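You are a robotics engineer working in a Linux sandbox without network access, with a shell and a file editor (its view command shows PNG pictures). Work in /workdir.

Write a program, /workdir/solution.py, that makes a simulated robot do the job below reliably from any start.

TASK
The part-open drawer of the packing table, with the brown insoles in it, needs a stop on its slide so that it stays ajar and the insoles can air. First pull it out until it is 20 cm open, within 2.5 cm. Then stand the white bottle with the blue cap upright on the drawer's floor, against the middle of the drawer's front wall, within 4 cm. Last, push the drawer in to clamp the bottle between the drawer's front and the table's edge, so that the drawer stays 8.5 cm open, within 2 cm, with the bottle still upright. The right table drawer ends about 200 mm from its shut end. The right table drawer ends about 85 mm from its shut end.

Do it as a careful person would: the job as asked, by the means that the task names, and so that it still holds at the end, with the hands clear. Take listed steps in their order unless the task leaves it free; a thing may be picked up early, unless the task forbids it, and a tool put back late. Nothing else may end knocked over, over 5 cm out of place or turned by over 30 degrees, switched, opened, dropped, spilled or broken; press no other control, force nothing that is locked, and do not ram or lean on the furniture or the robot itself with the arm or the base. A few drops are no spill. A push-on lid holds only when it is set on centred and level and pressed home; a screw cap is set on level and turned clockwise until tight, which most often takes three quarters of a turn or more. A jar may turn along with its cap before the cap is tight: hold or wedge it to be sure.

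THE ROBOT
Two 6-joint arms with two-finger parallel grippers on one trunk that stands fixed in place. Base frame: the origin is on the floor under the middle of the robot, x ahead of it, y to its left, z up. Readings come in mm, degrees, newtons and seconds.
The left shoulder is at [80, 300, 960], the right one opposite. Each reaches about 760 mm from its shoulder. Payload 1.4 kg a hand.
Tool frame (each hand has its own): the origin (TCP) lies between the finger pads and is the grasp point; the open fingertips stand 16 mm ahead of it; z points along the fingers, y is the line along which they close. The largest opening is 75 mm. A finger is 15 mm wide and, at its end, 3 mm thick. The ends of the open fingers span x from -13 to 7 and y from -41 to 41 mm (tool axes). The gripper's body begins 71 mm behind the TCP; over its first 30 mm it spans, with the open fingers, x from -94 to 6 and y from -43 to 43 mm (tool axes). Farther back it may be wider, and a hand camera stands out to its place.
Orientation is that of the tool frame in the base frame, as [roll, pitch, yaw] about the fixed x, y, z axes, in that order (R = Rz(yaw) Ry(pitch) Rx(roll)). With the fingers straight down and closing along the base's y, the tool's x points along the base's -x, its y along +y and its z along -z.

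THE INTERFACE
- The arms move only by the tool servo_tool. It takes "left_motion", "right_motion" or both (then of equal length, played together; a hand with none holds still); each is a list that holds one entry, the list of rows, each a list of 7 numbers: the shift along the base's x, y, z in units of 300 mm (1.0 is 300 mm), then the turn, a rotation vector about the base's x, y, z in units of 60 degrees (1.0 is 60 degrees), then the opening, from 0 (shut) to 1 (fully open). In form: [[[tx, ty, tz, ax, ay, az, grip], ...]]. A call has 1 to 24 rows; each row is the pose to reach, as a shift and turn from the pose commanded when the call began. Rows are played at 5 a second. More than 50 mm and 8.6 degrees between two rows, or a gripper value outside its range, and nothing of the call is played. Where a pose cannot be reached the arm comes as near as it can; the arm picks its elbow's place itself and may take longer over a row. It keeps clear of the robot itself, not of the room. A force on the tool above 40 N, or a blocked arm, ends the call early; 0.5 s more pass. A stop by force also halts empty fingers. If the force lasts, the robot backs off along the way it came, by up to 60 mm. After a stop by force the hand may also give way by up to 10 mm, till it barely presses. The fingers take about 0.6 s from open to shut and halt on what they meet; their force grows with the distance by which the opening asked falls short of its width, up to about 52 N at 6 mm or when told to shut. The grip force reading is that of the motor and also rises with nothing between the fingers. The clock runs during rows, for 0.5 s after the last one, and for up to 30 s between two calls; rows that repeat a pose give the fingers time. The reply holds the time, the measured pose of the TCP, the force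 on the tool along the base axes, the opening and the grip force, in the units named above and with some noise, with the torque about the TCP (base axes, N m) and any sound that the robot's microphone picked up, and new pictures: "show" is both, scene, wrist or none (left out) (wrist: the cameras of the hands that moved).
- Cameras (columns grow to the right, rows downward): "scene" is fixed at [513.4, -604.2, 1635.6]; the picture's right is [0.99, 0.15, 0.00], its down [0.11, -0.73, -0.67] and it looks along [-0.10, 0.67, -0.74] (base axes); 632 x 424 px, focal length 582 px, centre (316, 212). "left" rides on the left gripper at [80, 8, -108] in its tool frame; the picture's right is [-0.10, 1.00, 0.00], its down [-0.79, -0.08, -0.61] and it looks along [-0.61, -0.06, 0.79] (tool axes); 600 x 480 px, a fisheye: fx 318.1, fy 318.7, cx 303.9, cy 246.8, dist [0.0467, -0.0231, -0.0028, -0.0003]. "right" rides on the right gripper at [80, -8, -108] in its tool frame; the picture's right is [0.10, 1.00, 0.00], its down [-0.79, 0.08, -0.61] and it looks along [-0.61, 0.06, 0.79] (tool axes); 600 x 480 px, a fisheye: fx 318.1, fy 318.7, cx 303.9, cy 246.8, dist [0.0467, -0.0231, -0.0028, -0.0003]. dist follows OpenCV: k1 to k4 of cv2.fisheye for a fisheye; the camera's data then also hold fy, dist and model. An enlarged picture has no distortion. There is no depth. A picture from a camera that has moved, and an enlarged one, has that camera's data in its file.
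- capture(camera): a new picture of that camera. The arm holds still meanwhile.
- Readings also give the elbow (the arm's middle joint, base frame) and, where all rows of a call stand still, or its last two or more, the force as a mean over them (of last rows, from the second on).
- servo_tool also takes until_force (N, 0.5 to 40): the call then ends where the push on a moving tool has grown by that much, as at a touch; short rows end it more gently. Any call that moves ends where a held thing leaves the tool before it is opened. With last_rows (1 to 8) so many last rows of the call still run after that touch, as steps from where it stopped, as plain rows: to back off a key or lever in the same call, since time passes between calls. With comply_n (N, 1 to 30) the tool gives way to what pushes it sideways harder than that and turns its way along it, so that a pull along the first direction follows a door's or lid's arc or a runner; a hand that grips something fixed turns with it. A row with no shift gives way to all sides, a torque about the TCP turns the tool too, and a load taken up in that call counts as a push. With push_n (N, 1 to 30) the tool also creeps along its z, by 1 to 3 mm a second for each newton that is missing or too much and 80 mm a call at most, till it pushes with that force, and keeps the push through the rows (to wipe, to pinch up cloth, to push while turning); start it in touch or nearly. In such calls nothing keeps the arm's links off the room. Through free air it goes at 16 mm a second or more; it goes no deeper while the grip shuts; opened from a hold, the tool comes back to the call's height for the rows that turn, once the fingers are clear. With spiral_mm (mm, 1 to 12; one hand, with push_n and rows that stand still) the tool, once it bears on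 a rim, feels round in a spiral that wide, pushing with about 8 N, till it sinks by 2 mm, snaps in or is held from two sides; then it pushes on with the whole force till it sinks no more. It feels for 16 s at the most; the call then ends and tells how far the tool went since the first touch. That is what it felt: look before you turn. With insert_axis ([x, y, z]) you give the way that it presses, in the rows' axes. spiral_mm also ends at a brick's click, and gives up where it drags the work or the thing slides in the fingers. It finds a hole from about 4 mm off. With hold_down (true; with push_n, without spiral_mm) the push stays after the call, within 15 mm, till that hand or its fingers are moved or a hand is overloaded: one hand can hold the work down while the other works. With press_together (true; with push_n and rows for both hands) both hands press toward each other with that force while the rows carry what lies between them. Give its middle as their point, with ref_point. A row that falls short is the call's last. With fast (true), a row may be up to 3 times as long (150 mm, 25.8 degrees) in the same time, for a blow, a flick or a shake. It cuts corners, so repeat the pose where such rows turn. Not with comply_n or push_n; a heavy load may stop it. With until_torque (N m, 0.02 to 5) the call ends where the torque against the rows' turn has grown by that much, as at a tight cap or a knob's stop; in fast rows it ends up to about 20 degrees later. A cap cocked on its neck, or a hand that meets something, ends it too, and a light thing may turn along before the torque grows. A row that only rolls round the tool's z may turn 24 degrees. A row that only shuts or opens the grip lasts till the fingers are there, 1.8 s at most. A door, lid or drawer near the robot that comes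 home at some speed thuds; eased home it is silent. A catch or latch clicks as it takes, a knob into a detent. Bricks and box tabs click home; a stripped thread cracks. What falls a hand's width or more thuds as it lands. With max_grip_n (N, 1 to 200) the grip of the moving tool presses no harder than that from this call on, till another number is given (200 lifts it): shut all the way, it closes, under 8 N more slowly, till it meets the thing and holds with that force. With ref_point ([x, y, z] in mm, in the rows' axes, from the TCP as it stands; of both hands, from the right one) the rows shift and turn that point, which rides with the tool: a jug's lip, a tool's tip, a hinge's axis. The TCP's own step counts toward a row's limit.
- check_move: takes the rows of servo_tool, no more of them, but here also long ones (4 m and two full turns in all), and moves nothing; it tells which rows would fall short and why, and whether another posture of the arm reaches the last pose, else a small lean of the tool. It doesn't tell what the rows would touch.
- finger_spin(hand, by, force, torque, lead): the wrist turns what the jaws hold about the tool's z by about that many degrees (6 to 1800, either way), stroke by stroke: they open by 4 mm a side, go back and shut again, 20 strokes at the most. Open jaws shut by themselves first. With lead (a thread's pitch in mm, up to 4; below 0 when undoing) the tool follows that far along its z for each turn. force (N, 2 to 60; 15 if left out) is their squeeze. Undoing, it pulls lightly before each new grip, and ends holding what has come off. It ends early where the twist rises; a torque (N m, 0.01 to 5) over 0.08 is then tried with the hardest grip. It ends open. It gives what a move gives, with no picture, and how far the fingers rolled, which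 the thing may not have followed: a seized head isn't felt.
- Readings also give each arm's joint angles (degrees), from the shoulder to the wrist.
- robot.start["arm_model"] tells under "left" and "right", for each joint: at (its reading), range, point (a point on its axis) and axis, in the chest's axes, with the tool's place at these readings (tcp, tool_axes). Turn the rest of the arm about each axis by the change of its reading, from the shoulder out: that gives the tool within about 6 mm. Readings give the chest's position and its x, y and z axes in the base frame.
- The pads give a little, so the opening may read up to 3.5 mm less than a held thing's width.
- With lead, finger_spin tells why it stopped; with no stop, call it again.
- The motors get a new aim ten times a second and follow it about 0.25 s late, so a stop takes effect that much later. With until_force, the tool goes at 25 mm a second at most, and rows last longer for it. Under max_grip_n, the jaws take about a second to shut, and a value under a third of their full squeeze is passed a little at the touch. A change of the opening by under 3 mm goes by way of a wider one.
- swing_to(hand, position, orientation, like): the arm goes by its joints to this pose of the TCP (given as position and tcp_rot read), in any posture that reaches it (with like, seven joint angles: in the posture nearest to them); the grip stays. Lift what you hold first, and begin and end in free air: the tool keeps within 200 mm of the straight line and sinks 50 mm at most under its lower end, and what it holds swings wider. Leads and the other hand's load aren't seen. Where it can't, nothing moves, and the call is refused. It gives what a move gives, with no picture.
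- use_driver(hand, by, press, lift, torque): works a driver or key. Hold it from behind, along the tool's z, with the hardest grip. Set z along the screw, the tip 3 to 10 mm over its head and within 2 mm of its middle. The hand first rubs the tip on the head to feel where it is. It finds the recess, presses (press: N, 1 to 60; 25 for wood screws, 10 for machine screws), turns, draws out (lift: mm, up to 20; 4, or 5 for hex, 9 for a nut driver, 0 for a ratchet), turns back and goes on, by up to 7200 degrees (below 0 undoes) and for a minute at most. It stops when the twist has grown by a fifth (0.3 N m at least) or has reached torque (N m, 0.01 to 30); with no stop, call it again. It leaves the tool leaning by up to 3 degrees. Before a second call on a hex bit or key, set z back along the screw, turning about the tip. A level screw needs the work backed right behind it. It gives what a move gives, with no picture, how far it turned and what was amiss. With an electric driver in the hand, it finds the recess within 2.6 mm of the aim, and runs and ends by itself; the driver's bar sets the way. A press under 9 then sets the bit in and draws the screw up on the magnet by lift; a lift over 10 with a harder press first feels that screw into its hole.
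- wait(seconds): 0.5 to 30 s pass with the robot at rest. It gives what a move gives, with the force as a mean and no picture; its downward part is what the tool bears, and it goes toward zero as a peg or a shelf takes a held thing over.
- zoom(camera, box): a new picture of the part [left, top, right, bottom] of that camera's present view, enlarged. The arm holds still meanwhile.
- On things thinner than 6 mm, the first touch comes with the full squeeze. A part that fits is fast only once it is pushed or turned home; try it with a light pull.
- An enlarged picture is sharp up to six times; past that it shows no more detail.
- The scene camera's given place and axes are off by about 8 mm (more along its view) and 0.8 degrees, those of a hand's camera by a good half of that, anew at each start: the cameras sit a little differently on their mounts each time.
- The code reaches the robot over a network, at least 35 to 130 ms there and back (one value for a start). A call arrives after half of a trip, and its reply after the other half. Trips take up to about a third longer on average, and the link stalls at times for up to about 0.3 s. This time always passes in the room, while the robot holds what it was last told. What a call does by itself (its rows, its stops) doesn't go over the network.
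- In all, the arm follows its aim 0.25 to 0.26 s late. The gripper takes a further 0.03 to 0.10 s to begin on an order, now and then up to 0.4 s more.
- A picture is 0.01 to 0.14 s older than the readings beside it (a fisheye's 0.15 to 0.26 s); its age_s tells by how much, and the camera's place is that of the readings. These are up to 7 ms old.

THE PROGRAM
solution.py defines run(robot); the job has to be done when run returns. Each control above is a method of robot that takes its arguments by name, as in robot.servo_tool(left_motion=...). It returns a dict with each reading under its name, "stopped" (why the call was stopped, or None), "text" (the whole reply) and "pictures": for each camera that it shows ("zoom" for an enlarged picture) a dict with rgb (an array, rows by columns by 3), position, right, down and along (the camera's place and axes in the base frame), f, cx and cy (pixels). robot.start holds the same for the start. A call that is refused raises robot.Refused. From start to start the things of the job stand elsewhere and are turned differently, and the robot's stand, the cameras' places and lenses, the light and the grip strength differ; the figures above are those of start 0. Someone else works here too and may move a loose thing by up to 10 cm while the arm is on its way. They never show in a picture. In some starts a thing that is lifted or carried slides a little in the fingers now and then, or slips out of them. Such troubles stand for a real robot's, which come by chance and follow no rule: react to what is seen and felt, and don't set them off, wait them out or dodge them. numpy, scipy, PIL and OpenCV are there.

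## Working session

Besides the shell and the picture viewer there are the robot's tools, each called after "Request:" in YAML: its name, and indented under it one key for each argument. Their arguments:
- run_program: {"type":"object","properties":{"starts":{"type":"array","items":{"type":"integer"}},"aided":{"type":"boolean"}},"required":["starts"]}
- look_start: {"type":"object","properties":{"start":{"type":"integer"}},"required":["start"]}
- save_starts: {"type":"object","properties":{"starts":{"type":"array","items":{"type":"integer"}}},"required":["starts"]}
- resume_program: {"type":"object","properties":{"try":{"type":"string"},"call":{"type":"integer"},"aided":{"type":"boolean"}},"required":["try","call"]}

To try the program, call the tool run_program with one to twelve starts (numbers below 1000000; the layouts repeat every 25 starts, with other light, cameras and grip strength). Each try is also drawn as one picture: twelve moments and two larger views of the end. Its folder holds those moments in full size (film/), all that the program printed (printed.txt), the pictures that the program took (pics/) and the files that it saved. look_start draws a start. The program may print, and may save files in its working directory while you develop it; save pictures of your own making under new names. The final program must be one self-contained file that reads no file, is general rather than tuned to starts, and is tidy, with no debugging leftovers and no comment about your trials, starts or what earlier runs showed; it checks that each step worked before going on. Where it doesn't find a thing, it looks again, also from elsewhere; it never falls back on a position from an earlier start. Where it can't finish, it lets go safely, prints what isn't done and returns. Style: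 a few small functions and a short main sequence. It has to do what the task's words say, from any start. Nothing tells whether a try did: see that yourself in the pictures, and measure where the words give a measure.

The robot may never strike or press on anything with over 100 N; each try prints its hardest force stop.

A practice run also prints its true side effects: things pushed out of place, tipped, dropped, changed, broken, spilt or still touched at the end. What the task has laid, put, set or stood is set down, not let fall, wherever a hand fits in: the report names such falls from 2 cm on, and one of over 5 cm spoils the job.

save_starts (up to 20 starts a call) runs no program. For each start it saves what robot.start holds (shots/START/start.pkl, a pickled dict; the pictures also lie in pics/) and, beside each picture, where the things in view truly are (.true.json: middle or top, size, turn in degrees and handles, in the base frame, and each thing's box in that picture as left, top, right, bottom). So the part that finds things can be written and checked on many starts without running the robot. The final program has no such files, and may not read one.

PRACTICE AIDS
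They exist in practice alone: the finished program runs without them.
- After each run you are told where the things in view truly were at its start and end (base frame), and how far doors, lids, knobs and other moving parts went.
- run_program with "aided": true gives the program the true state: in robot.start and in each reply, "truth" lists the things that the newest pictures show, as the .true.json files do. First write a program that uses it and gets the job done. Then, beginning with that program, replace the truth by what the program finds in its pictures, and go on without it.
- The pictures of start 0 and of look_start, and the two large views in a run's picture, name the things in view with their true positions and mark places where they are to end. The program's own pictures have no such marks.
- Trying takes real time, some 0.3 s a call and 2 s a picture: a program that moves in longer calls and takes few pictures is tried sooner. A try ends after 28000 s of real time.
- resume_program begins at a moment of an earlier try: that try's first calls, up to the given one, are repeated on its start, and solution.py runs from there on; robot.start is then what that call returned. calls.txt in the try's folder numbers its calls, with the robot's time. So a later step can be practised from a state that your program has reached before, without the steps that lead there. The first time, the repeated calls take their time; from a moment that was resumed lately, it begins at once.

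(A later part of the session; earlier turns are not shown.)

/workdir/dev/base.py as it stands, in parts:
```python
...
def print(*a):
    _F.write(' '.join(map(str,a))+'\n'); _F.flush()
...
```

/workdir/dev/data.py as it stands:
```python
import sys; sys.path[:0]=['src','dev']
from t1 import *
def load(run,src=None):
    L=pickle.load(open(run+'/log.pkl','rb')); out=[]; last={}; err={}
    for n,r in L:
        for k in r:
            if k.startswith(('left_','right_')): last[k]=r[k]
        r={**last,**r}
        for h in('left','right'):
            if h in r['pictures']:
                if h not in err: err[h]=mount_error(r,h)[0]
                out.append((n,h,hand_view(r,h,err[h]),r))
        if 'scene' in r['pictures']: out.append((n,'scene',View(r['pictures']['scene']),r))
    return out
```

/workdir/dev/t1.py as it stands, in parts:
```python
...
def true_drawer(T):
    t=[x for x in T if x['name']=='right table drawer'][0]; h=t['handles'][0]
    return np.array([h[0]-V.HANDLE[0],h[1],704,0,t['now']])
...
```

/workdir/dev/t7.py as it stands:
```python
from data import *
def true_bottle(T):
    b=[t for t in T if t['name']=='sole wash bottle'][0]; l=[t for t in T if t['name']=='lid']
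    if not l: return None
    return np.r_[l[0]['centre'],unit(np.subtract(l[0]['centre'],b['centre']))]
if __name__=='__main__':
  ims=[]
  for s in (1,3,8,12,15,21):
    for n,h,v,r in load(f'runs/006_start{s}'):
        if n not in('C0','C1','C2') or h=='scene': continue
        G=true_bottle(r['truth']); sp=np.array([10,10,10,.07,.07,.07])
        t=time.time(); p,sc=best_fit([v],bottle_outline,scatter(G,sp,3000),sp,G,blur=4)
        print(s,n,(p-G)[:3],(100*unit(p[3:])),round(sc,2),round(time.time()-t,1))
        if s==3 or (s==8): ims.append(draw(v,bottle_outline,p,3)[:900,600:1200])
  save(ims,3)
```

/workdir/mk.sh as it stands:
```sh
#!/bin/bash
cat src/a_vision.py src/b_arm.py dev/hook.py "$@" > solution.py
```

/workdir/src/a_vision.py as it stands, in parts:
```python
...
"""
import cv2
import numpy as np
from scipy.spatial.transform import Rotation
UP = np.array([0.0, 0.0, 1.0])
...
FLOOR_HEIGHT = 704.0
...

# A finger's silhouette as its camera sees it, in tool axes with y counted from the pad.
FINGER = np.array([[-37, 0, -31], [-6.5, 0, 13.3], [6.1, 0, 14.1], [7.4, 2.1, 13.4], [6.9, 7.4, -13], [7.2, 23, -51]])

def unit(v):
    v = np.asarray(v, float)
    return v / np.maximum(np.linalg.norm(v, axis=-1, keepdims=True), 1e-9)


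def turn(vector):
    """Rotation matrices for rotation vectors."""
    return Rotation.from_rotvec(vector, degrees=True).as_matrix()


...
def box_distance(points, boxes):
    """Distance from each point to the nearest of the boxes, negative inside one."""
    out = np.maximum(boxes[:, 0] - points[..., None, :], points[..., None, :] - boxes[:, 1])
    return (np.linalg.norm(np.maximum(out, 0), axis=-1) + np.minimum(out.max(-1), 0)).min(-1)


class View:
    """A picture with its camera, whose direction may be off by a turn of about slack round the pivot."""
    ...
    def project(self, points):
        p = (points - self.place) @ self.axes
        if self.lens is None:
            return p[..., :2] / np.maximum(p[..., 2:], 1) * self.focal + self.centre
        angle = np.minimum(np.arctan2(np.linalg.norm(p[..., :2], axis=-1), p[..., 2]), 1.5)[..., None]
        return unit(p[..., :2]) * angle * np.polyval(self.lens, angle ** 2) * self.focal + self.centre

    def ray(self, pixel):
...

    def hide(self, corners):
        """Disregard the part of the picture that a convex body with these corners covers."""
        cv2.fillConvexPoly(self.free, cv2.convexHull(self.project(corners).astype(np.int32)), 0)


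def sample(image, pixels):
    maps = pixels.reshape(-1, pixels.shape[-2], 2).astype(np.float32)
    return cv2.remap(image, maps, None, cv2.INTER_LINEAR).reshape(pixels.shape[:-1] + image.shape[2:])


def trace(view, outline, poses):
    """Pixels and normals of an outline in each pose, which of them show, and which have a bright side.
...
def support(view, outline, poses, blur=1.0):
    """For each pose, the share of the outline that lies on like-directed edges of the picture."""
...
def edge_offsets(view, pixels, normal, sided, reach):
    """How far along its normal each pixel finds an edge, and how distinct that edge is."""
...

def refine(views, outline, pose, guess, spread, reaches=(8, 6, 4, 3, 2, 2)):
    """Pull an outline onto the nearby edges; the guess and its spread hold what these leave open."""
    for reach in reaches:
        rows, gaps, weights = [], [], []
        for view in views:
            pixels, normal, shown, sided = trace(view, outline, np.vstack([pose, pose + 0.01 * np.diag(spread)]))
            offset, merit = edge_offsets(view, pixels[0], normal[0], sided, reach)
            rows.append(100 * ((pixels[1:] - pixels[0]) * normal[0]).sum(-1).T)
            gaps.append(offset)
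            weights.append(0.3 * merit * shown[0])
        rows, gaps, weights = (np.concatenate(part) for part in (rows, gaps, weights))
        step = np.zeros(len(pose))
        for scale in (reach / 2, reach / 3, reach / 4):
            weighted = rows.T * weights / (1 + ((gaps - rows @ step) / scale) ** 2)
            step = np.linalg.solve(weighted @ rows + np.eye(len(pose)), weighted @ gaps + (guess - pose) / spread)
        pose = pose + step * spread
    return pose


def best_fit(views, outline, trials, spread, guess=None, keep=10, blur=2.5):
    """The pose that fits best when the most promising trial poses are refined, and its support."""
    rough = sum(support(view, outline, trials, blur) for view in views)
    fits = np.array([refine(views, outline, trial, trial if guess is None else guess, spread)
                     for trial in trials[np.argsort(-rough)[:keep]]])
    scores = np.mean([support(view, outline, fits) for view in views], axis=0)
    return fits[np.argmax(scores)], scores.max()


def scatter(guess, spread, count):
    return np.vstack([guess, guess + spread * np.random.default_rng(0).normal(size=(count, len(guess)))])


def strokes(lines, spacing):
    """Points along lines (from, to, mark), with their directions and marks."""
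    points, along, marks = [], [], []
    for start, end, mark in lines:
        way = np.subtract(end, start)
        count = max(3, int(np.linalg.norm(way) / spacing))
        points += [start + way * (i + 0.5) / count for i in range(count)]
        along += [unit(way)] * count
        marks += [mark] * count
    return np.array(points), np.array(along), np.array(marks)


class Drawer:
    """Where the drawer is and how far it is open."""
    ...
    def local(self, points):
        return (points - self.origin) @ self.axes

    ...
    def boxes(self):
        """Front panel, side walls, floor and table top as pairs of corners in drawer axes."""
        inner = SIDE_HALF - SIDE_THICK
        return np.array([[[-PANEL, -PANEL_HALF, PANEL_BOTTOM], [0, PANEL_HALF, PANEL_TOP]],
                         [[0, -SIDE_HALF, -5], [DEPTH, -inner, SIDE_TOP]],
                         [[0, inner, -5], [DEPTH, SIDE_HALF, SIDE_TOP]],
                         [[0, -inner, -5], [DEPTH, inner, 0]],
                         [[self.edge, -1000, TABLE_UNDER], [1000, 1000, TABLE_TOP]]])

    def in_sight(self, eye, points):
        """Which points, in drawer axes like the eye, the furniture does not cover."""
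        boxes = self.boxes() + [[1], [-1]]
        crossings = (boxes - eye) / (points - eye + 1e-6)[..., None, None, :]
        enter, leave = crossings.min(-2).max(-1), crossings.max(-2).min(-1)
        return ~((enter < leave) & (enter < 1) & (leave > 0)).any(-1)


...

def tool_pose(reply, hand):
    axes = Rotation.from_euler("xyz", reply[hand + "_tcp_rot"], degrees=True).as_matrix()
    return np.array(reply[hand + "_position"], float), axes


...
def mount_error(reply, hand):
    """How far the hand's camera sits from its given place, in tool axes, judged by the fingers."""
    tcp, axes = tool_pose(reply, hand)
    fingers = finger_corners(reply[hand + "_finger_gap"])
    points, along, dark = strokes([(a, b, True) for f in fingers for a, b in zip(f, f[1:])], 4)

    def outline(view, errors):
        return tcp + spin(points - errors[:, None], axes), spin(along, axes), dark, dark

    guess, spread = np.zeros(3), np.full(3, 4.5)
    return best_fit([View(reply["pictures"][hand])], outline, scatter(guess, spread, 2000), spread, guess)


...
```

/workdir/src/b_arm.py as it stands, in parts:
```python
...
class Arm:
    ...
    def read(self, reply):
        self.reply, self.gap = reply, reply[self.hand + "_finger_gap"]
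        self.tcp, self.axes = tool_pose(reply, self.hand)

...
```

View /workdir/pics/a.png

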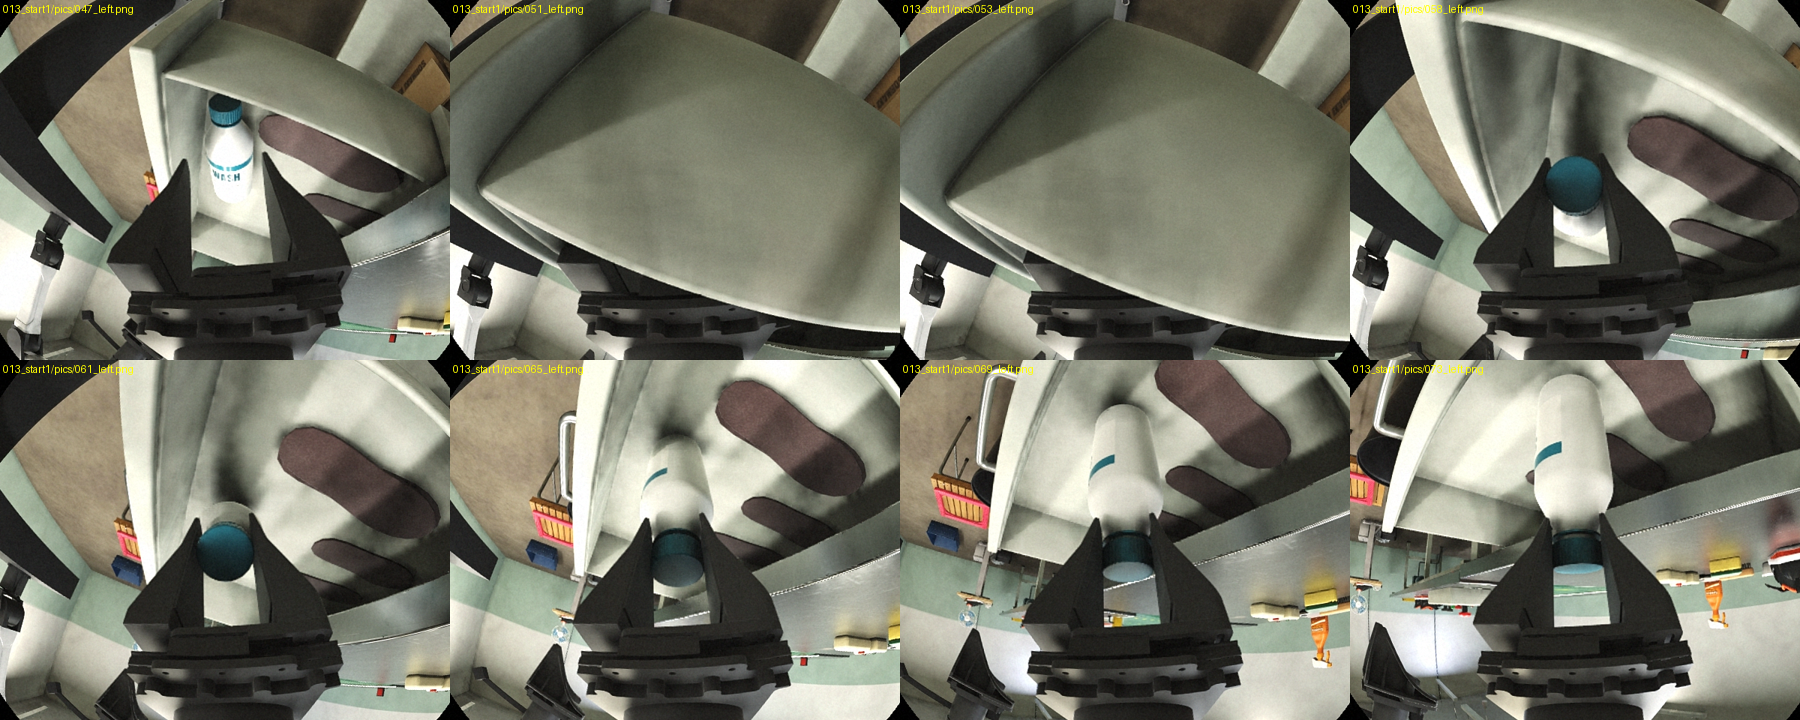

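```bash
cd /workdir; python - <<'E'
s=open('src/a_vision.py').read()

# registration on the view
s=s.replace('''    def hide(self, corners):''','''    def correct(self, rotation):
        self.place, self.axes = self.pivot + turn(rotation) @ (self.place - self.pivot), turn(rotation) @ self.axes

    def hide(self, corners):''')

a=s.index('def best_fit('); b=s.index('def strokes(')
s=s[:a]+'''def scatter(poses, spread, count):
    poses = np.atleast_2d(poses)
    noise = np.random.default_rng(0).normal(size=(count, *poses.shape))
    return np.vstack([poses, *(poses + spread * noise)])


def best_fit(view, outline, trials, spread, guess=None):
    """Shake and refine the most promising trial poses. Gives the best pose and its support."""
    for blur, shake in ((4, 0.4), (2.5, 0.2)):
        trials = scatter(trials[np.argsort(-support(view, outline, trials, blur))[:40]], shake * spread, 30)
    trials = trials[np.argsort(-support(view, outline, trials, 2))[:100:10]]
    fits = np.array([refine(view, outline, trial, trial if guess is None else guess, spread) for trial in trials])
    scores = support(view, outline, fits)
    return fits[np.argmax(scores)], scores.max()


def fit_near(view, outline, guess, spread):
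    return best_fit(view, outline, scatter(guess, spread, 3000), spread, guess)


'''+s[b:]
a=s.index('def refine('); b=s.index('def scatter(')
s=s[:a]+'''def refine(view, outline, pose, guess, spread):
    """Pull an outline onto the nearby edges; the guess and its spread hold what these leave open."""
    for reach in (8, 6, 4, 3, 2, 2):
        pixels, normal, shown, sided = trace(view, outline, np.vstack([pose, pose + 0.01 * np.diag(spread)]))
        offsets, merit = edge_offsets(view, pixels[0], normal[0], sided, reach)
        slopes = 100 * ((pixels[1:] - pixels[0]) * normal[0]).sum(-1)
        step = np.zeros(len(pose))
        for scale in (reach / 2, reach / 3, reach / 4):
            weighted = slopes * 0.3 * merit * shown[0] / (1 + ((offsets - step @ slopes) / scale) ** 2)
            step = np.linalg.solve(weighted @ slopes.T + np.eye(len(pose)), weighted @ offsets + (guess - pose) / spread)
        pose = pose + step * spread
    return pose


'''+s[b:]
s=s.replace('''    guess, spread = np.zeros(3), np.full(3, 4.5)
    return best_fit([View(reply["pictures"][hand])], outline, scatter(guess, spread, 2000), spread, guess)''','''    return fit_near(View(reply["pictures"][hand]), outline, np.zeros(3), np.full(3, 4.5))''')
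s=s.replace('''        boxes = self.boxes() + [[1], [-1]]''','''        boxes = self.boxes()[1:] + [[1], [-1]]''')
s=s.replace('''"""Front panel, side walls, floor and table top as pairs of corners in drawer axes."""''','''"""Floor, front panel, side walls and table top as pairs of corners in drawer axes."""''')
s=s.replace('''        return np.array([[[-PANEL, -PANEL_HALF, PANEL_BOTTOM], [0, PANEL_HALF, PANEL_TOP]],''','''        return np.array([[[0, -inner, -50], [DEPTH, inner, 0]],
                         [[-PANEL, -PANEL_HALF, PANEL_BOTTOM], [0, PANEL_HALF, PANEL_TOP]],''').replace('''                         [[0, -inner, -5], [DEPTH, inner, 0]],
''','')

s=s.replace('''

def tool_pose(''','''

def fit_drawer(view, drawer):
    """The drawer near its last known pose, or None. Also corrects the view's direction."""
    spread = np.r_[10, 10, 8, 0.3, 6, [view.slack] * 3]
    pose, score = fit_near(view, drawer_outline, np.r_[drawer.pose, 0, 0, 0], spread)
    if score < DRAWER_SUPPORT:
        return None
    view.correct(pose[5:])
    return Drawer(pose)


def search_drawer(view):
    """The part-open drawer anywhere before the robot, or None."""
    grid = np.meshgrid(np.arange(280, 720, 10), np.arange(-300, 301, 30), FLOOR_HEIGHT, np.arange(-15, 16, 3), 150, 0, 0, 0)
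    spread = np.r_[12, 25, 6, 2.5, 60, [view.slack] * 3]
    pose, score = best_fit(view, drawer_outline, np.reshape(grid, (8, -1)).T, spread)
    openings = pose + np.outer(np.arange(50, 340, 2) - pose[4], np.eye(8)[4])
    pose = openings[np.argmax(support(view, drawer_outline, openings, 1.5))]
    return fit_drawer(view, Drawer(pose))


def tool_pose(''',1)
s=s.replace('''
# A finger's silhouette''','''
# How much of an outline has to lie on edges for the thing to count as seen.
DRAWER_SUPPORT, BOTTLE_SUPPORT = 0.45, 0.42

# A finger's silhouette''',1)
s+='''

class Bottle:
    """Where the bottle is and how it leans."""

    def __init__(self, pose):
        self.cap, self.axis = np.array(pose[:3]), unit(pose[3:])
        self.foot, self.tilt = self.cap - CAP_HEIGHT * self.axis, np.degrees(np.arccos(self.axis[2]))


def tealness(colours):
    red, green, blue = np.moveaxis(colours, -1, 0)
    return (green - red) * ((green - red > 0.2) & (blue - green > -0.05) & (blue - green < 0.5 * (green - red)))


def painted(view, poses):
    """Which poses have teal where their cap is and none on their shoulder."""
    axis = unit(poses[:, None, 3:])
    facing = unit(np.cross(np.cross(axis, view.place - poses[:, None, :3]), axis))
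    spots = poses[:, None, :3] + axis * [[0], [5], [-35]] + facing * [[14], [8], [24]]
    teal = tealness(sample(view.image, view.project(spots))) > 0
    return teal[:, :2].any(1) & ~teal[:, 2]


def checked_bottle(view, pose, score):
    return Bottle(pose) if score > BOTTLE_SUPPORT and painted(view, pose[None])[0] else None


def fit_bottle(view, drawer, bottle):
    """The bottle near this pose, or None."""
    outline, spread = partial(bottle_outline, drawer=drawer), np.repeat([12, 0.07], 3)
    return checked_bottle(view, *fit_near(view, outline, np.r_[bottle.cap, bottle.axis], spread))


def resting(drawer, poses, slack):
    """Which poses of the bottle rest on the table or on the drawer's floor, clear of the walls."""
    cap, axis = drawer.local(poses[:, :3]), poses[:, 3:] @ drawer.axes
    lowest = cap[:, 2] - CAP_HEIGHT * axis[:, 2] - RADIUS * np.linalg.norm(axis[:, :2], axis=1)
    body = cap[:, None] + axis[:, None] * (np.array([[28], [65], [105]]) - CAP_HEIGHT)
    x, y = body[:, 1, 0], np.abs(body[:, 1, 1])
    on_table = (np.abs(lowest - TABLE_TOP) < slack) & (x > drawer.edge - slack) & (x < drawer.edge + 400) & (y < 600)
    in_drawer = (np.abs(lowest) < slack) & (x > 0) & (x < DEPTH) & (y < SIDE_HALF)
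    return (on_table | in_drawer) & (box_distance(body, drawer.boxes()).min(1) > RADIUS - slack)


def search_bottle(view, drawer, slack=15):
    """The bottle, standing, leaning or lying, with its cap at one of the teal patches, or None."""
    teal = tealness(view.image) * view.free
    count, patches, _, centres = cv2.connectedComponentsWithStats(np.uint8(teal > 0))
    strongest = np.argsort(-np.bincount(patches.ravel(), teal.ravel()))[:min(6, count - 1)]
    caps = [view.place + far * view.ray(centres[i]) for i in strongest for far in np.geomspace(100, 1800, 130)]
    axes = [UP] + [turn(UP * yaw) @ turn([0, tilt, 0]) @ UP for tilt in range(15, 91, 15) for yaw in range(0, 360, 10)]
    trials = np.c_[np.repeat(np.reshape(caps, (-1, 3)), len(axes), 0), np.tile(axes, (len(caps), 1))]
    trials = trials[resting(drawer, trials, slack)]
    if len(trials) == 0:
        return None
    return checked_bottle(view, *best_fit(view, partial(bottle_outline, drawer=drawer), trials, np.repeat([8, 0.12], 3)))
'''
s=s.replace("import cv2\n","from functools import partial\n\nimport cv2\n",1)
open('src/a_vision.py','w').write(s)
E
cat > dev/t11.py <<'E'
from t7 import *
import sys
for s in range(25):
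    st=pickle.load(open(f'shots/{s}/start.pkl','rb')); T=json.load(open(f'shots/{s}/pics/000_scene.true.json'))['things']
    v=View(st['pictures']['scene']); t=time.time(); d=search_drawer(v); t1=time.time()
    if d is None: print(s,'no drawer'); continue
    sc=support(v,drawer_outline,np.r_[d.pose,0,0,0])[0]
    b=search_bottle(v,d); G=true_bottle(T); D=Drawer(true_drawer(T))
    print(s,d.pose-D.pose,round(sc,2),round(t1-t,1),b and (d.local(b.cap)-D.local(G[:3]),round(b.tilt),support(v,bottle_outline,np.r_[b.cap,b.axis]).round(2).tolist()),round(time.time()-t1,1))
E
python dev/t11.py
```

```text
0 [-6.6 -3.3 10.4  0.3  2. ] 0.61 1.5 (array([-1.7, -8.8, 11.5]), 0, [0.78]) 1.0
1 [ -25.5    6.6   -1.7   -0.8 -101.2] 0.53 1.5 (array([-43.3, -96.1, -57.2]), 58, [0.51]) 1.0
2 [-14.8   5.7 -10.6  -0.5   1.9] 0.65 1.4 (array([ 2.1,  4.4, -0.7]), 1, [0.66]) 1.0
3 [ 2.7 -6.6 -5.3 -0.4  3.3] 0.62 1.3 (array([ 0.3, -7.6, 11.7]), 0, [0.74]) 1.0
4 [24.6 -0.9 -4.2 -1.2  0.6] 0.61 1.3 (array([-2.3,  3. , -0.5]), 1, [0.69]) 1.0
5 [ 1.6  8.4 -5.2 -0.6  1.7] 0.64 1.4 (array([ 1. , -1.3,  2.6]), 0, [0.72]) 0.7
6 [ 6.  -4.7 -0.5  0.1 -1. ] 0.65 1.3 (array([0.3, 6.5, 7.1]), 1, [0.74]) 1.1
7 [-4.8 -1.3 -0.8  1.   0.4] 0.68 1.4 (array([-0.3, -2.9,  0.3]), 1, [0.66]) 1.5
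8 [-9.3  3.1  3.3 -1.  -0.7] 0.62 1.4 (array([1.7, 7.1, 3.7]), 1, [0.7]) 1.2
9 [11.8 16.6  6.4  0.6  0.5] 0.67 1.4 (array([ 5.6, 10.5, 15.7]), 0, [0.73]) 0.9
10 [-12.3  -1.5  -5.2  -0.1   0.7] 0.65 1.4 (array([ 7.1, -6.6,  9. ]), 1, [0.65]) 1.3
11 [-7.9  8.7  7.5 -0.6  0.6] 0.65 1.4 (array([4.2, 0.8, 5.7]), 1, [0.67]) 0.7
12 [-13.3   5.9  -2.5   0.2   1. ] 0.64 1.4 (array([ 3.1, -3.1,  1.2]), 1, [0.69]) 0.8
13 [11.3 -3.2 -3.9  0.3 -1.9] 0.64 1.3 (array([-3.9,  0. ,  1.3]), 1, [0.61]) 1.1
14 [ 4.1 20.8 -0.1  0.   1.7] 0.58 1.4 (array([ 0.3, -9.7,  8.9]), 1, [0.69]) 0.7
15 [ 9.8 -7.3  2.6  0.2 -2.1] 0.66 1.4 (array([-2.6,  2.2,  3.2]), 1, [0.66]) 0.8
16 [-11.3  -4.    2.1  -0.4  -0.7] 0.66 1.4 (array([-0.2, 13.6,  7.9]), 2, [0.64]) 1.2
17 [-7.3 -2.7 -6.8 -0.1  0.7] 0.64 1.3 (array([ 8.3, 10.6,  9.7]), 1, [0.7]) 1.2
18 [-8.4 -9.4  1.8  0.7  0.5] 0.61 1.3 (array([-3.6,  2.7, -0.7]), 1, [0.69]) 1.2
19 [-7.9 -3.1  6.9  0.4  1.1] 0.68 1.2 (array([ 1.3, -7.5,  8.3]), 0, [0.78]) 0.7
20 [-4.1  3.6 12.9 -0.1  0.9] 0.69 1.2 (array([ 4.7, 19.3, 13.5]), 13, [0.52]) 1.1
21 [-8.4 -2.3 -6.1  1.5  1.4] 0.72 1.3 (array([-3.3, -0.8,  9.4]), 0, [0.71]) 0.6
22 [-7.1 12.9  1.7 -0.7  1.4] 0.61 1.3 (array([2.7, 1.8, 1.4]), 1, [0.73]) 0.8
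23 [-9.4 -1.3  1.3  0.2  2.1] 0.67 1.3 (array([  0.6, -12.4,  12.4]), 1, [0.78]) 1.1
24 [ 12.4   1.7  -5.   -0.  -88.7] 0.64 1.3 (array([-0.6, -0.3,  3.8]), 1, [0.69]) 1.2
```

```bash
cd /workdir && ls && ls dev src runs && cat mk.sh && cat src/a_vision.py
```

```text
dev
mk.sh
pics
runs
shots
solution.py
src
start0
tab.py
dev:
base.py
cam.py
data.py
e1.py
e2.py
e3.py
e4.py
e5.py
e6.py
hook.py
kin.py
mounts.pkl
sheet.py
show.py
sim.py
t1.py
t10.py
t11.py
t2.py
t3.py
t4.py
t5.py
t6.py
t7.py
t8.py
t9.py

runs:
002_start1
004_start0
005_start0
006_start1
006_start12
006_start15
006_start21
006_start3
006_start8
007_start1
007_start15
008_start1
008_start15
009_start1
010_start1
011_start1
012_start1
013_start1

src:
a_vision.py
b_arm.py
#!/bin/bash
cat src/a_vision.py src/b_arm.py dev/hook.py "$@" > solution.py
"""Prop the table drawer ajar with the bottle: pull it out, stand the bottle in it, push it home.

Drawer, bottle and fingers are found by fitting their outlines to the edges in the pictures.
The arms are soft, so every move is repeated until the readings or the pictures confirm it.
All lengths are in mm, all angles in degrees.
"""
from functools import partial

import cv2
import numpy as np
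from scipy.spatial.transform import Rotation

UP = np.array([0.0, 0.0, 1.0])

# The furniture, in drawer axes: from the foot of the front wall's middle, x into the table, z up.
FLOOR_HEIGHT = 704.0
PANEL, PANEL_HALF, PANEL_TOP, PANEL_BOTTOM = 17.0, 250.0, 98.0, -11.0
SIDE_HALF, SIDE_THICK, SIDE_TOP, DEPTH = 232.5, 3.0, 93.0, 360.0
HANDLE, HANDLE_HALF, HANDLE_RADIUS = np.array([-51.0, 0.0, 40.0]), 71.5, 5.5
TABLE_UNDER, TABLE_TOP = 103.5, 136.0
OVERHANG = 24.5  # the table's edge lies this much less than the opening from the front wall

# The bottle: heights over its foot with their radii, and the heights of the middles of band and cap.
BODY = np.array([[4, 28], [106, 28], [111, 27], [136, 14.5]])
CAP = np.array([[145, 16], [161, 16]])
RADIUS, BAND_HEIGHT, CAP_HEIGHT = 28.0, 88.7, 153.0

# How much of an outline has to lie on edges for the thing to count as seen.
DRAWER_SUPPORT, BOTTLE_SUPPORT = 0.45, 0.42

# A finger's silhouette as its camera sees it, in tool axes with y counted from the pad.
FINGER = np.array([[-37, 0, -31], [-6.5, 0, 13.3], [6.1, 0, 14.1], [7.4, 2.1, 13.4], [6.9, 7.4, -13], [7.2, 23, -51]])


def unit(v):
    v = np.asarray(v, float)
    return v / np.maximum(np.linalg.norm(v, axis=-1, keepdims=True), 1e-9)


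def turn(vector):
    """Rotation matrices for rotation vectors."""
    return Rotation.from_rotvec(vector, degrees=True).as_matrix()


def spin(points, matrices):
    return points @ np.swapaxes(matrices, -1, -2)


def box_distance(points, boxes):
    """Distance from each point to the nearest of the boxes, negative inside one."""
    out = np.maximum(boxes[:, 0] - points[..., None, :], points[..., None, :] - boxes[:, 1])
    return (np.linalg.norm(np.maximum(out, 0), axis=-1) + np.minimum(out.max(-1), 0)).min(-1)


class View:
    """A picture with its camera, whose direction may be off by a turn of about slack round the pivot."""

    def __init__(self, picture):
        self.rgb = picture["rgb"]
        self.image = cv2.GaussianBlur(np.log(self.rgb.astype(np.float32) + 20), (0, 0), 0.8)
        self.place = np.array(picture["position"], float)
        self.axes = Rotation.from_matrix(np.transpose([picture[k] for k in ("right", "down", "along")])).as_matrix()
        self.focal = np.array([picture["f"], picture.get("fy", picture["f"])])
        self.centre = np.array([picture["cx"], picture["cy"]])
        self.lens = np.r_[picture["dist"][::-1], 1] if picture.get("model") == "fisheye" else None
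        self.pivot, self.slack = self.place, 0.6
        self.free = np.zeros(self.rgb.shape[:2], np.float32)
        self.free[4:-4, 4:-4] = 1

    def project(self, points):
        p = (points - self.place) @ self.axes
        if self.lens is None:
            return p[..., :2] / np.maximum(p[..., 2:], 1) * self.focal + self.centre
        angle = np.minimum(np.arctan2(np.linalg.norm(p[..., :2], axis=-1), p[..., 2]), 1.5)[..., None]
        return unit(p[..., :2]) * angle * np.polyval(self.lens, angle ** 2) * self.focal + self.centre

    def ray(self, pixel):
        m = (np.asarray(pixel) - self.centre) / self.focal
        if self.lens is None:
            return self.axes @ unit([*m, 1])
        angle = np.linalg.norm(m)
        for _ in range(6):
            angle = np.linalg.norm(m) / np.polyval(self.lens, angle ** 2)
        return self.axes @ [*(unit(m) * np.sin(angle)), np.cos(angle)]

    def correct(self, rotation):
        self.place, self.axes = self.pivot + turn(rotation) @ (self.place - self.pivot), turn(rotation) @ self.axes

    def hide(self, corners):
        """Disregard the part of the picture that a convex body with these corners covers."""
        cv2.fillConvexPoly(self.free, cv2.convexHull(self.project(corners).astype(np.int32)), 0)


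def sample(image, pixels):
    maps = pixels.reshape(-1, pixels.shape[-2], 2).astype(np.float32)
    return cv2.remap(image, maps, None, cv2.INTER_LINEAR).reshape(pixels.shape[:-1] + image.shape[2:])


def trace(view, outline, poses):
    """Pixels and normals of an outline in each pose, which of them show, and which have a bright side.

    An outline gives points, their directions along the edge, and those two flags.
    """
    points, along, shown, sided = outline(view, np.atleast_2d(poses))
    pixels = view.project(points)
    tangent = unit(view.project(points + along) - pixels)
    return pixels, tangent[..., ::-1] * [1, -1], shown * sample(view.free, pixels), sided


def support(view, outline, poses, blur=1.0):
    """For each pose, the share of the outline that lies on like-directed edges of the picture."""
    smooth = cv2.GaussianBlur(view.image, (0, 0), blur)
    slopes = [cv2.Sobel(smooth, -1, *order) * blur / 8 for order in ((1, 0), (0, 1))]
    scores = []
    for batch in np.array_split(np.atleast_2d(poses), 1 + len(np.atleast_2d(poses)) // 1000):
        pixels, normal, shown, sided = trace(view, outline, batch)
        gx, gy = (sample(slope, pixels) for slope in slopes)
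        across = gx * normal[..., :1] + gy * normal[..., 1:]
        total = np.sqrt((gx ** 2 + gy ** 2).sum(-1))
        match = (np.linalg.norm(across, axis=-1) / (total + 1e-6)) ** 8 * total / (total + 0.02)
        match *= ~sided | (across.sum(-1) > 0)
        scores.append((match * shown).sum(-1) / (shown.sum(-1) + 0.1 * shown.shape[-1]))
    return np.concatenate(scores)


def edge_offsets(view, pixels, normal, sided, reach):
    """How far along its normal each pixel finds an edge, and how distinct that edge is."""
    steps = np.arange(-reach - 1.5, reach + 1.6, 0.5)
    profile = sample(view.image, pixels[:, None] + steps[:, None] * normal[:, None])
    change = profile[:, 4:] - profile[:, :-4]
    size = np.linalg.norm(change, axis=-1) * (~sided[:, None] | (change.sum(-1) > 0))
    left, middle, right, steps = size[:, :-2], size[:, 1:-1], size[:, 2:], steps[3:-3]
    merit = (middle >= left) * (middle > right) * middle / (middle + 0.15)
    pick = np.arange(len(pixels)), np.argmax(merit * np.exp(-0.7 * (steps / reach) ** 2), axis=1)
    fraction = (right - left)[pick] / np.maximum((2 * middle - left - right)[pick], 1e-6)
    return steps[pick[1]] + 0.25 * np.clip(fraction, -1, 1), merit[pick]


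def refine(view, outline, pose, guess, spread):
    """Pull an outline onto the nearby edges; the guess and its spread hold what these leave open."""
    for reach in (8, 6, 4, 3, 2, 2):
        pixels, normal, shown, sided = trace(view, outline, np.vstack([pose, pose + 0.01 * np.diag(spread)]))
        offsets, merit = edge_offsets(view, pixels[0], normal[0], sided, reach)
        slopes = 100 * ((pixels[1:] - pixels[0]) * normal[0]).sum(-1)
        step = np.zeros(len(pose))
        for scale in (reach / 2, reach / 3, reach / 4):
            weighted = slopes * 0.3 * merit * shown[0] / (1 + ((offsets - step @ slopes) / scale) ** 2)
            step = np.linalg.solve(weighted @ slopes.T + np.eye(len(pose)), weighted @ offsets + (guess - pose) / spread)
        pose = pose + step * spread
    return pose


def scatter(poses, spread, count):
    poses = np.atleast_2d(poses)
    noise = np.random.default_rng(0).normal(size=(count, *poses.shape))
    return np.vstack([poses, *(poses + spread * noise)])


def best_fit(view, outline, trials, spread, guess=None):
    """Shake and refine the most promising trial poses. Gives the best pose and its support."""
    for blur, shake in ((4, 0.4), (2.5, 0.2)):
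        trials = scatter(trials[np.argsort(-support(view, outline, trials, blur))[:40]], shake * spread, 30)
    trials = trials[np.argsort(-support(view, outline, trials, 2))[:100:10]]
    fits = np.array([refine(view, outline, trial, trial if guess is None else guess, spread) for trial in trials])
    scores = support(view, outline, fits)
    return fits[np.argmax(scores)], scores.max()


def fit_near(view, outline, guess, spread):
    return best_fit(view, outline, scatter(guess, spread, 3000), spread, guess)


def strokes(lines, spacing):
    """Points along lines (from, to, mark), with their directions and marks."""
    points, along, marks = [], [], []
    for start, end, mark in lines:
        way = np.subtract(end, start)
        count = max(3, int(np.linalg.norm(way) / spacing))
        points += [start + way * (i + 0.5) / count for i in range(count)]
        along += [unit(way)] * count
        marks += [mark] * count
    return np.array(points), np.array(along), np.array(marks)


class Drawer:
    """Where the drawer is and how far it is open."""

    def __init__(self, pose):
        self.pose = np.array(pose[:5], float)
        self.origin, self.opening = self.pose[:3], self.pose[4]
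        self.axes = turn(UP * self.pose[3])
        self.inward, self.edge = self.axes[:, 0], self.opening - OVERHANG

    def point(self, local):
        return self.origin + spin(np.asarray(local, float), self.axes)

    def local(self, points):
        return (points - self.origin) @ self.axes

    def opened_to(self, opening):
        return Drawer([*self.point([self.opening - opening, 0, 0]), self.pose[3], opening])

    def boxes(self):
        """Floor, front panel, side walls and table top as pairs of corners in drawer axes."""
        inner = SIDE_HALF - SIDE_THICK
        return np.array([[[0, -inner, -50], [DEPTH, inner, 0]],
                         [[-PANEL, -PANEL_HALF, PANEL_BOTTOM], [0, PANEL_HALF, PANEL_TOP]],
                         [[0, -SIDE_HALF, -5], [DEPTH, -inner, SIDE_TOP]],
                         [[0, inner, -5], [DEPTH, SIDE_HALF, SIDE_TOP]],
                         [[self.edge, -1000, TABLE_UNDER], [1000, 1000, TABLE_TOP]]])

    def in_sight(self, eye, points):
        """Which points, in drawer axes like the eye, the furniture does not cover."""
        boxes = self.boxes()[1:] + [[1], [-1]]
        crossings = (boxes - eye) / (points - eye + 1e-6)[..., None, None, :]
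        enter, leave = crossings.min(-2).max(-1), crossings.max(-2).min(-1)
        return ~((enter < leave) & (enter < 1) & (leave > 0)).any(-1)


def drawer_lines():
    """The edges of the furniture. A "lit" edge is brighter on its left, seen from above."""
    rim = [(-PANEL, PANEL_HALF), (-PANEL, -PANEL_HALF), (0, -PANEL_HALF), (0, PANEL_HALF)]
    lines = [((*rim[i - 1], PANEL_TOP), (*rim[i], PANEL_TOP), "lit") for i in range(4)]
    lines += [((-PANEL, -PANEL_HALF, PANEL_BOTTOM), (-PANEL, PANEL_HALF, PANEL_BOTTOM), "plain")]
    lines += [((0, -400, z), (0, 400, z), "table") for z in (TABLE_UNDER, TABLE_TOP)]
    for s in (-1, 1):
        lines += [((-PANEL, s * PANEL_HALF, PANEL_BOTTOM), (-PANEL, s * PANEL_HALF, PANEL_TOP), "plain")] * 2
        lines += [(*((2, s * SIDE_HALF, SIDE_TOP), (170, s * SIDE_HALF, SIDE_TOP))[::-s], "lit")] * 2
        lines += [(HANDLE + [0, s * 60, 0], HANDLE - [0, s * 60, 0], "rod")] * 2
        lines += [(*(HANDLE + [10, s * HANDLE_HALF, 0], HANDLE + [32, s * HANDLE_HALF, 0])[::k], "rod") for k in (-1, 1)]
    return strokes(lines, 18)


DRAWER_POINTS, DRAWER_ALONG, DRAWER_MARKS = drawer_lines()


def drawer_outline(view, poses):
    """Poses: the drawer's origin, its yaw, its opening, and the turn that corrects the camera."""
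    axes, fix = turn(poses[:, 3:4] * UP), turn(-poses[:, 5:])
    typical = Drawer(np.median(poses, axis=0))
    eye = typical.local(view.place)
    flank = unit(np.cross(DRAWER_ALONG, DRAWER_POINTS - eye)) * HANDLE_RADIUS * (DRAWER_MARKS == "rod")[:, None]
    shift = np.outer(DRAWER_MARKS == "table", [1, 0, 0])
    shown = typical.in_sight(eye, DRAWER_POINTS + shift * typical.edge)
    local = DRAWER_POINTS + flank + shift * (poses[:, 4, None, None] - OVERHANG)
    points = view.pivot + spin(poses[:, None, :3] + spin(local, axes) - view.pivot, fix)
    return points, spin(DRAWER_ALONG, fix @ axes), shown, DRAWER_MARKS == "lit"


def fit_drawer(view, drawer):
    """The drawer near its last known pose, or None. Also corrects the view's direction."""
    spread = np.r_[10, 10, 8, 0.3, 6, [view.slack] * 3]
    pose, score = fit_near(view, drawer_outline, np.r_[drawer.pose, 0, 0, 0], spread)
    if score < DRAWER_SUPPORT:
        return None
    view.correct(pose[5:])
    return Drawer(pose)


def search_drawer(view):
    """The part-open drawer anywhere before the robot, or None."""
    grid = np.meshgrid(np.arange(280, 720, 10), np.arange(-300, 301, 30), FLOOR_HEIGHT, np.arange(-15, 16, 3), 150, 0, 0, 0)
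    spread = np.r_[12, 25, 6, 2.5, 60, [view.slack] * 3]
    pose, score = best_fit(view, drawer_outline, np.reshape(grid, (8, -1)).T, spread)
    openings = pose + np.outer(np.arange(50, 340, 2) - pose[4], np.eye(8)[4])
    pose = openings[np.argmax(support(view, drawer_outline, openings, 1.5))]
    return fit_drawer(view, Drawer(pose))


def tool_pose(reply, hand):
    axes = Rotation.from_euler("xyz", reply[hand + "_tcp_rot"], degrees=True).as_matrix()
    return np.array(reply[hand + "_position"], float), axes


def finger_corners(gap):
    return [((FINGER + [0, gap / 2, 0]) * [1, side, 1])[::side] for side in (-1, 1)]


def mount_error(reply, hand):
    """How far the hand's camera sits from its given place, in tool axes, judged by the fingers."""
    tcp, axes = tool_pose(reply, hand)
    fingers = finger_corners(reply[hand + "_finger_gap"])
    points, along, dark = strokes([(a, b, True) for f in fingers for a, b in zip(f, f[1:])], 4)

    def outline(view, errors):
        return tcp + spin(points - errors[:, None], axes), spin(along, axes), dark, dark

    return fit_near(View(reply["pictures"][hand]), outline, np.zeros(3), np.full(3, 4.5))


def hand_view(reply, hand, error):
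    """The picture of a hand's camera, put in its true place and without the gripper."""
    view = View(reply["pictures"][hand])
    tcp, axes = tool_pose(reply, hand)
    view.place, view.pivot, view.slack = view.place + axes @ error, tcp, 3.0
    body = [(x, y, z) for x, z in ((0, -66), (0, -125)) for y in (-64, -30, 0, 30, 64)]
    for part in [*finger_corners(reply[hand + "_finger_gap"]), body]:
        view.hide(tcp + spin(np.vstack([part, part * np.array([1, 1, 0]) + [0, 0, -66]]), axes))
    view.free = cv2.erode(view.free, np.ones((7, 7)))
    return view


def bottle_lines():
    """Rows of height, radius, taper and bearing: first along the two flanks, then round the rims."""
    sides = [(a, b, (b[1] - a[1]) / (b[0] - a[0])) for part in (BODY, CAP, CAP) for a, b in zip(part, part[1:])]
    points, _, tapers = strokes(sides, 5)
    flanks = [(*point, taper, side) for point, taper in zip(points, tapers) for side in (-1, 1)]
    rims = [(3, 27, 80), (BAND_HEIGHT - 4.7, RADIUS, 60), (BAND_HEIGHT + 4.7, RADIUS, 60), (140, 16, 60), (*CAP[1], 170)]
    rims = [(height, radius, 0, bearing) for height, radius, half in rims for bearing in np.arange(-half, half + 1, 20)]
    return np.array(flanks + rims), np.arange(len(flanks + rims)) < len(flanks)


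BOTTLE_LINES, BOTTLE_FLANKS = bottle_lines()


def bottle_outline(view, poses, drawer=None):
    """Poses: the middle of the cap and the direction of the axis, from the foot to the cap."""
    height, radius, taper, bearing = BOTTLE_LINES.T[..., None]
    axis = unit(poses[:, None, 3:])
    foot = poses[:, None, :3] - CAP_HEIGHT * axis
    eye_height = ((view.place - foot) * axis).sum(-1, keepdims=True)
    facing = view.place - foot - eye_height * axis
    grazing = (radius - taper * (height - eye_height)) / np.linalg.norm(facing, axis=-1, keepdims=True)
    flank = BOTTLE_FLANKS[:, None]
    angle = np.where(flank, bearing * np.arccos(np.clip(grazing, -1, 1)), np.radians(bearing))
    outward = unit(facing) * np.cos(angle) + np.cross(axis, unit(facing)) * np.sin(angle)
    points = foot + height * axis + radius * outward
    shown = np.where(flank, np.abs(grazing) < 1, (np.cos(angle) > grazing) | (height == CAP[1, 0]) & (eye_height > height))[..., 0]
    if drawer:
        shown &= drawer.in_sight(drawer.local(view.place), drawer.local(points))
    return points, np.where(flank, axis + taper * outward, np.cross(axis, outward)), shown, np.zeros(len(height), bool)


class Bottle:
    """Where the bottle is and how it leans."""

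    def __init__(self, pose):
        self.cap, self.axis = np.array(pose[:3]), unit(pose[3:])
        self.foot, self.tilt = self.cap - CAP_HEIGHT * self.axis, np.degrees(np.arccos(self.axis[2]))


def tealness(colours):
    red, green, blue = np.moveaxis(colours, -1, 0)
    return (green - red) * ((green - red > 0.2) & (blue - green > -0.05) & (blue - green < 0.5 * (green - red)))


def painted(view, poses):
    """Which poses have teal where their cap is and none on their shoulder."""
    axis = unit(poses[:, None, 3:])
    facing = unit(np.cross(np.cross(axis, view.place - poses[:, None, :3]), axis))
    spots = poses[:, None, :3] + axis * [[0], [5], [-35]] + facing * [[14], [8], [24]]
    teal = tealness(sample(view.image, view.project(spots))) > 0
    return teal[:, :2].any(1) & ~teal[:, 2]


def checked_bottle(view, pose, score):
    return Bottle(pose) if score > BOTTLE_SUPPORT and painted(view, pose[None])[0] else None


def fit_bottle(view, drawer, bottle):
    """The bottle near this pose, or None."""
    outline, spread = partial(bottle_outline, drawer=drawer), np.repeat([12, 0.07], 3)
    return checked_bottle(view, *fit_near(view, outline, np.r_[bottle.cap, bottle.axis], spread))


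def resting(drawer, poses, slack):
    """Which poses of the bottle rest on the table or on the drawer's floor, clear of the walls."""
    cap, axis = drawer.local(poses[:, :3]), poses[:, 3:] @ drawer.axes
    lowest = cap[:, 2] - CAP_HEIGHT * axis[:, 2] - RADIUS * np.linalg.norm(axis[:, :2], axis=1)
    body = cap[:, None] + axis[:, None] * (np.array([[28], [65], [105]]) - CAP_HEIGHT)
    x, y = body[:, 1, 0], np.abs(body[:, 1, 1])
    on_table = (np.abs(lowest - TABLE_TOP) < slack) & (x > drawer.edge - slack) & (x < drawer.edge + 400) & (y < 600)
    in_drawer = (np.abs(lowest) < slack) & (x > 0) & (x < DEPTH) & (y < SIDE_HALF)
    return (on_table | in_drawer) & (box_distance(body, drawer.boxes()).min(1) > RADIUS - slack)


def search_bottle(view, drawer, slack=15):
    """The bottle, standing, leaning or lying, with its cap at one of the teal patches, or None."""
    teal = tealness(view.image) * view.free
    count, patches, _, centres = cv2.connectedComponentsWithStats(np.uint8(teal > 0))
    strongest = np.argsort(-np.bincount(patches.ravel(), teal.ravel()))[:min(6, count - 1)]
    caps = [view.place + far * view.ray(centres[i]) for i in strongest for far in np.geomspace(100, 1800, 130)]
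    axes = [UP] + [turn(UP * yaw) @ turn([0, tilt, 0]) @ UP for tilt in range(15, 91, 15) for yaw in range(0, 360, 10)]
    trials = np.c_[np.repeat(np.reshape(caps, (-1, 3)), len(axes), 0), np.tile(axes, (len(caps), 1))]
    trials = trials[resting(drawer, trials, slack)]
    if len(trials) == 0:
        return None
    return checked_bottle(view, *best_fit(view, partial(bottle_outline, drawer=drawer), trials, np.repeat([8, 0.12], 3)))
```

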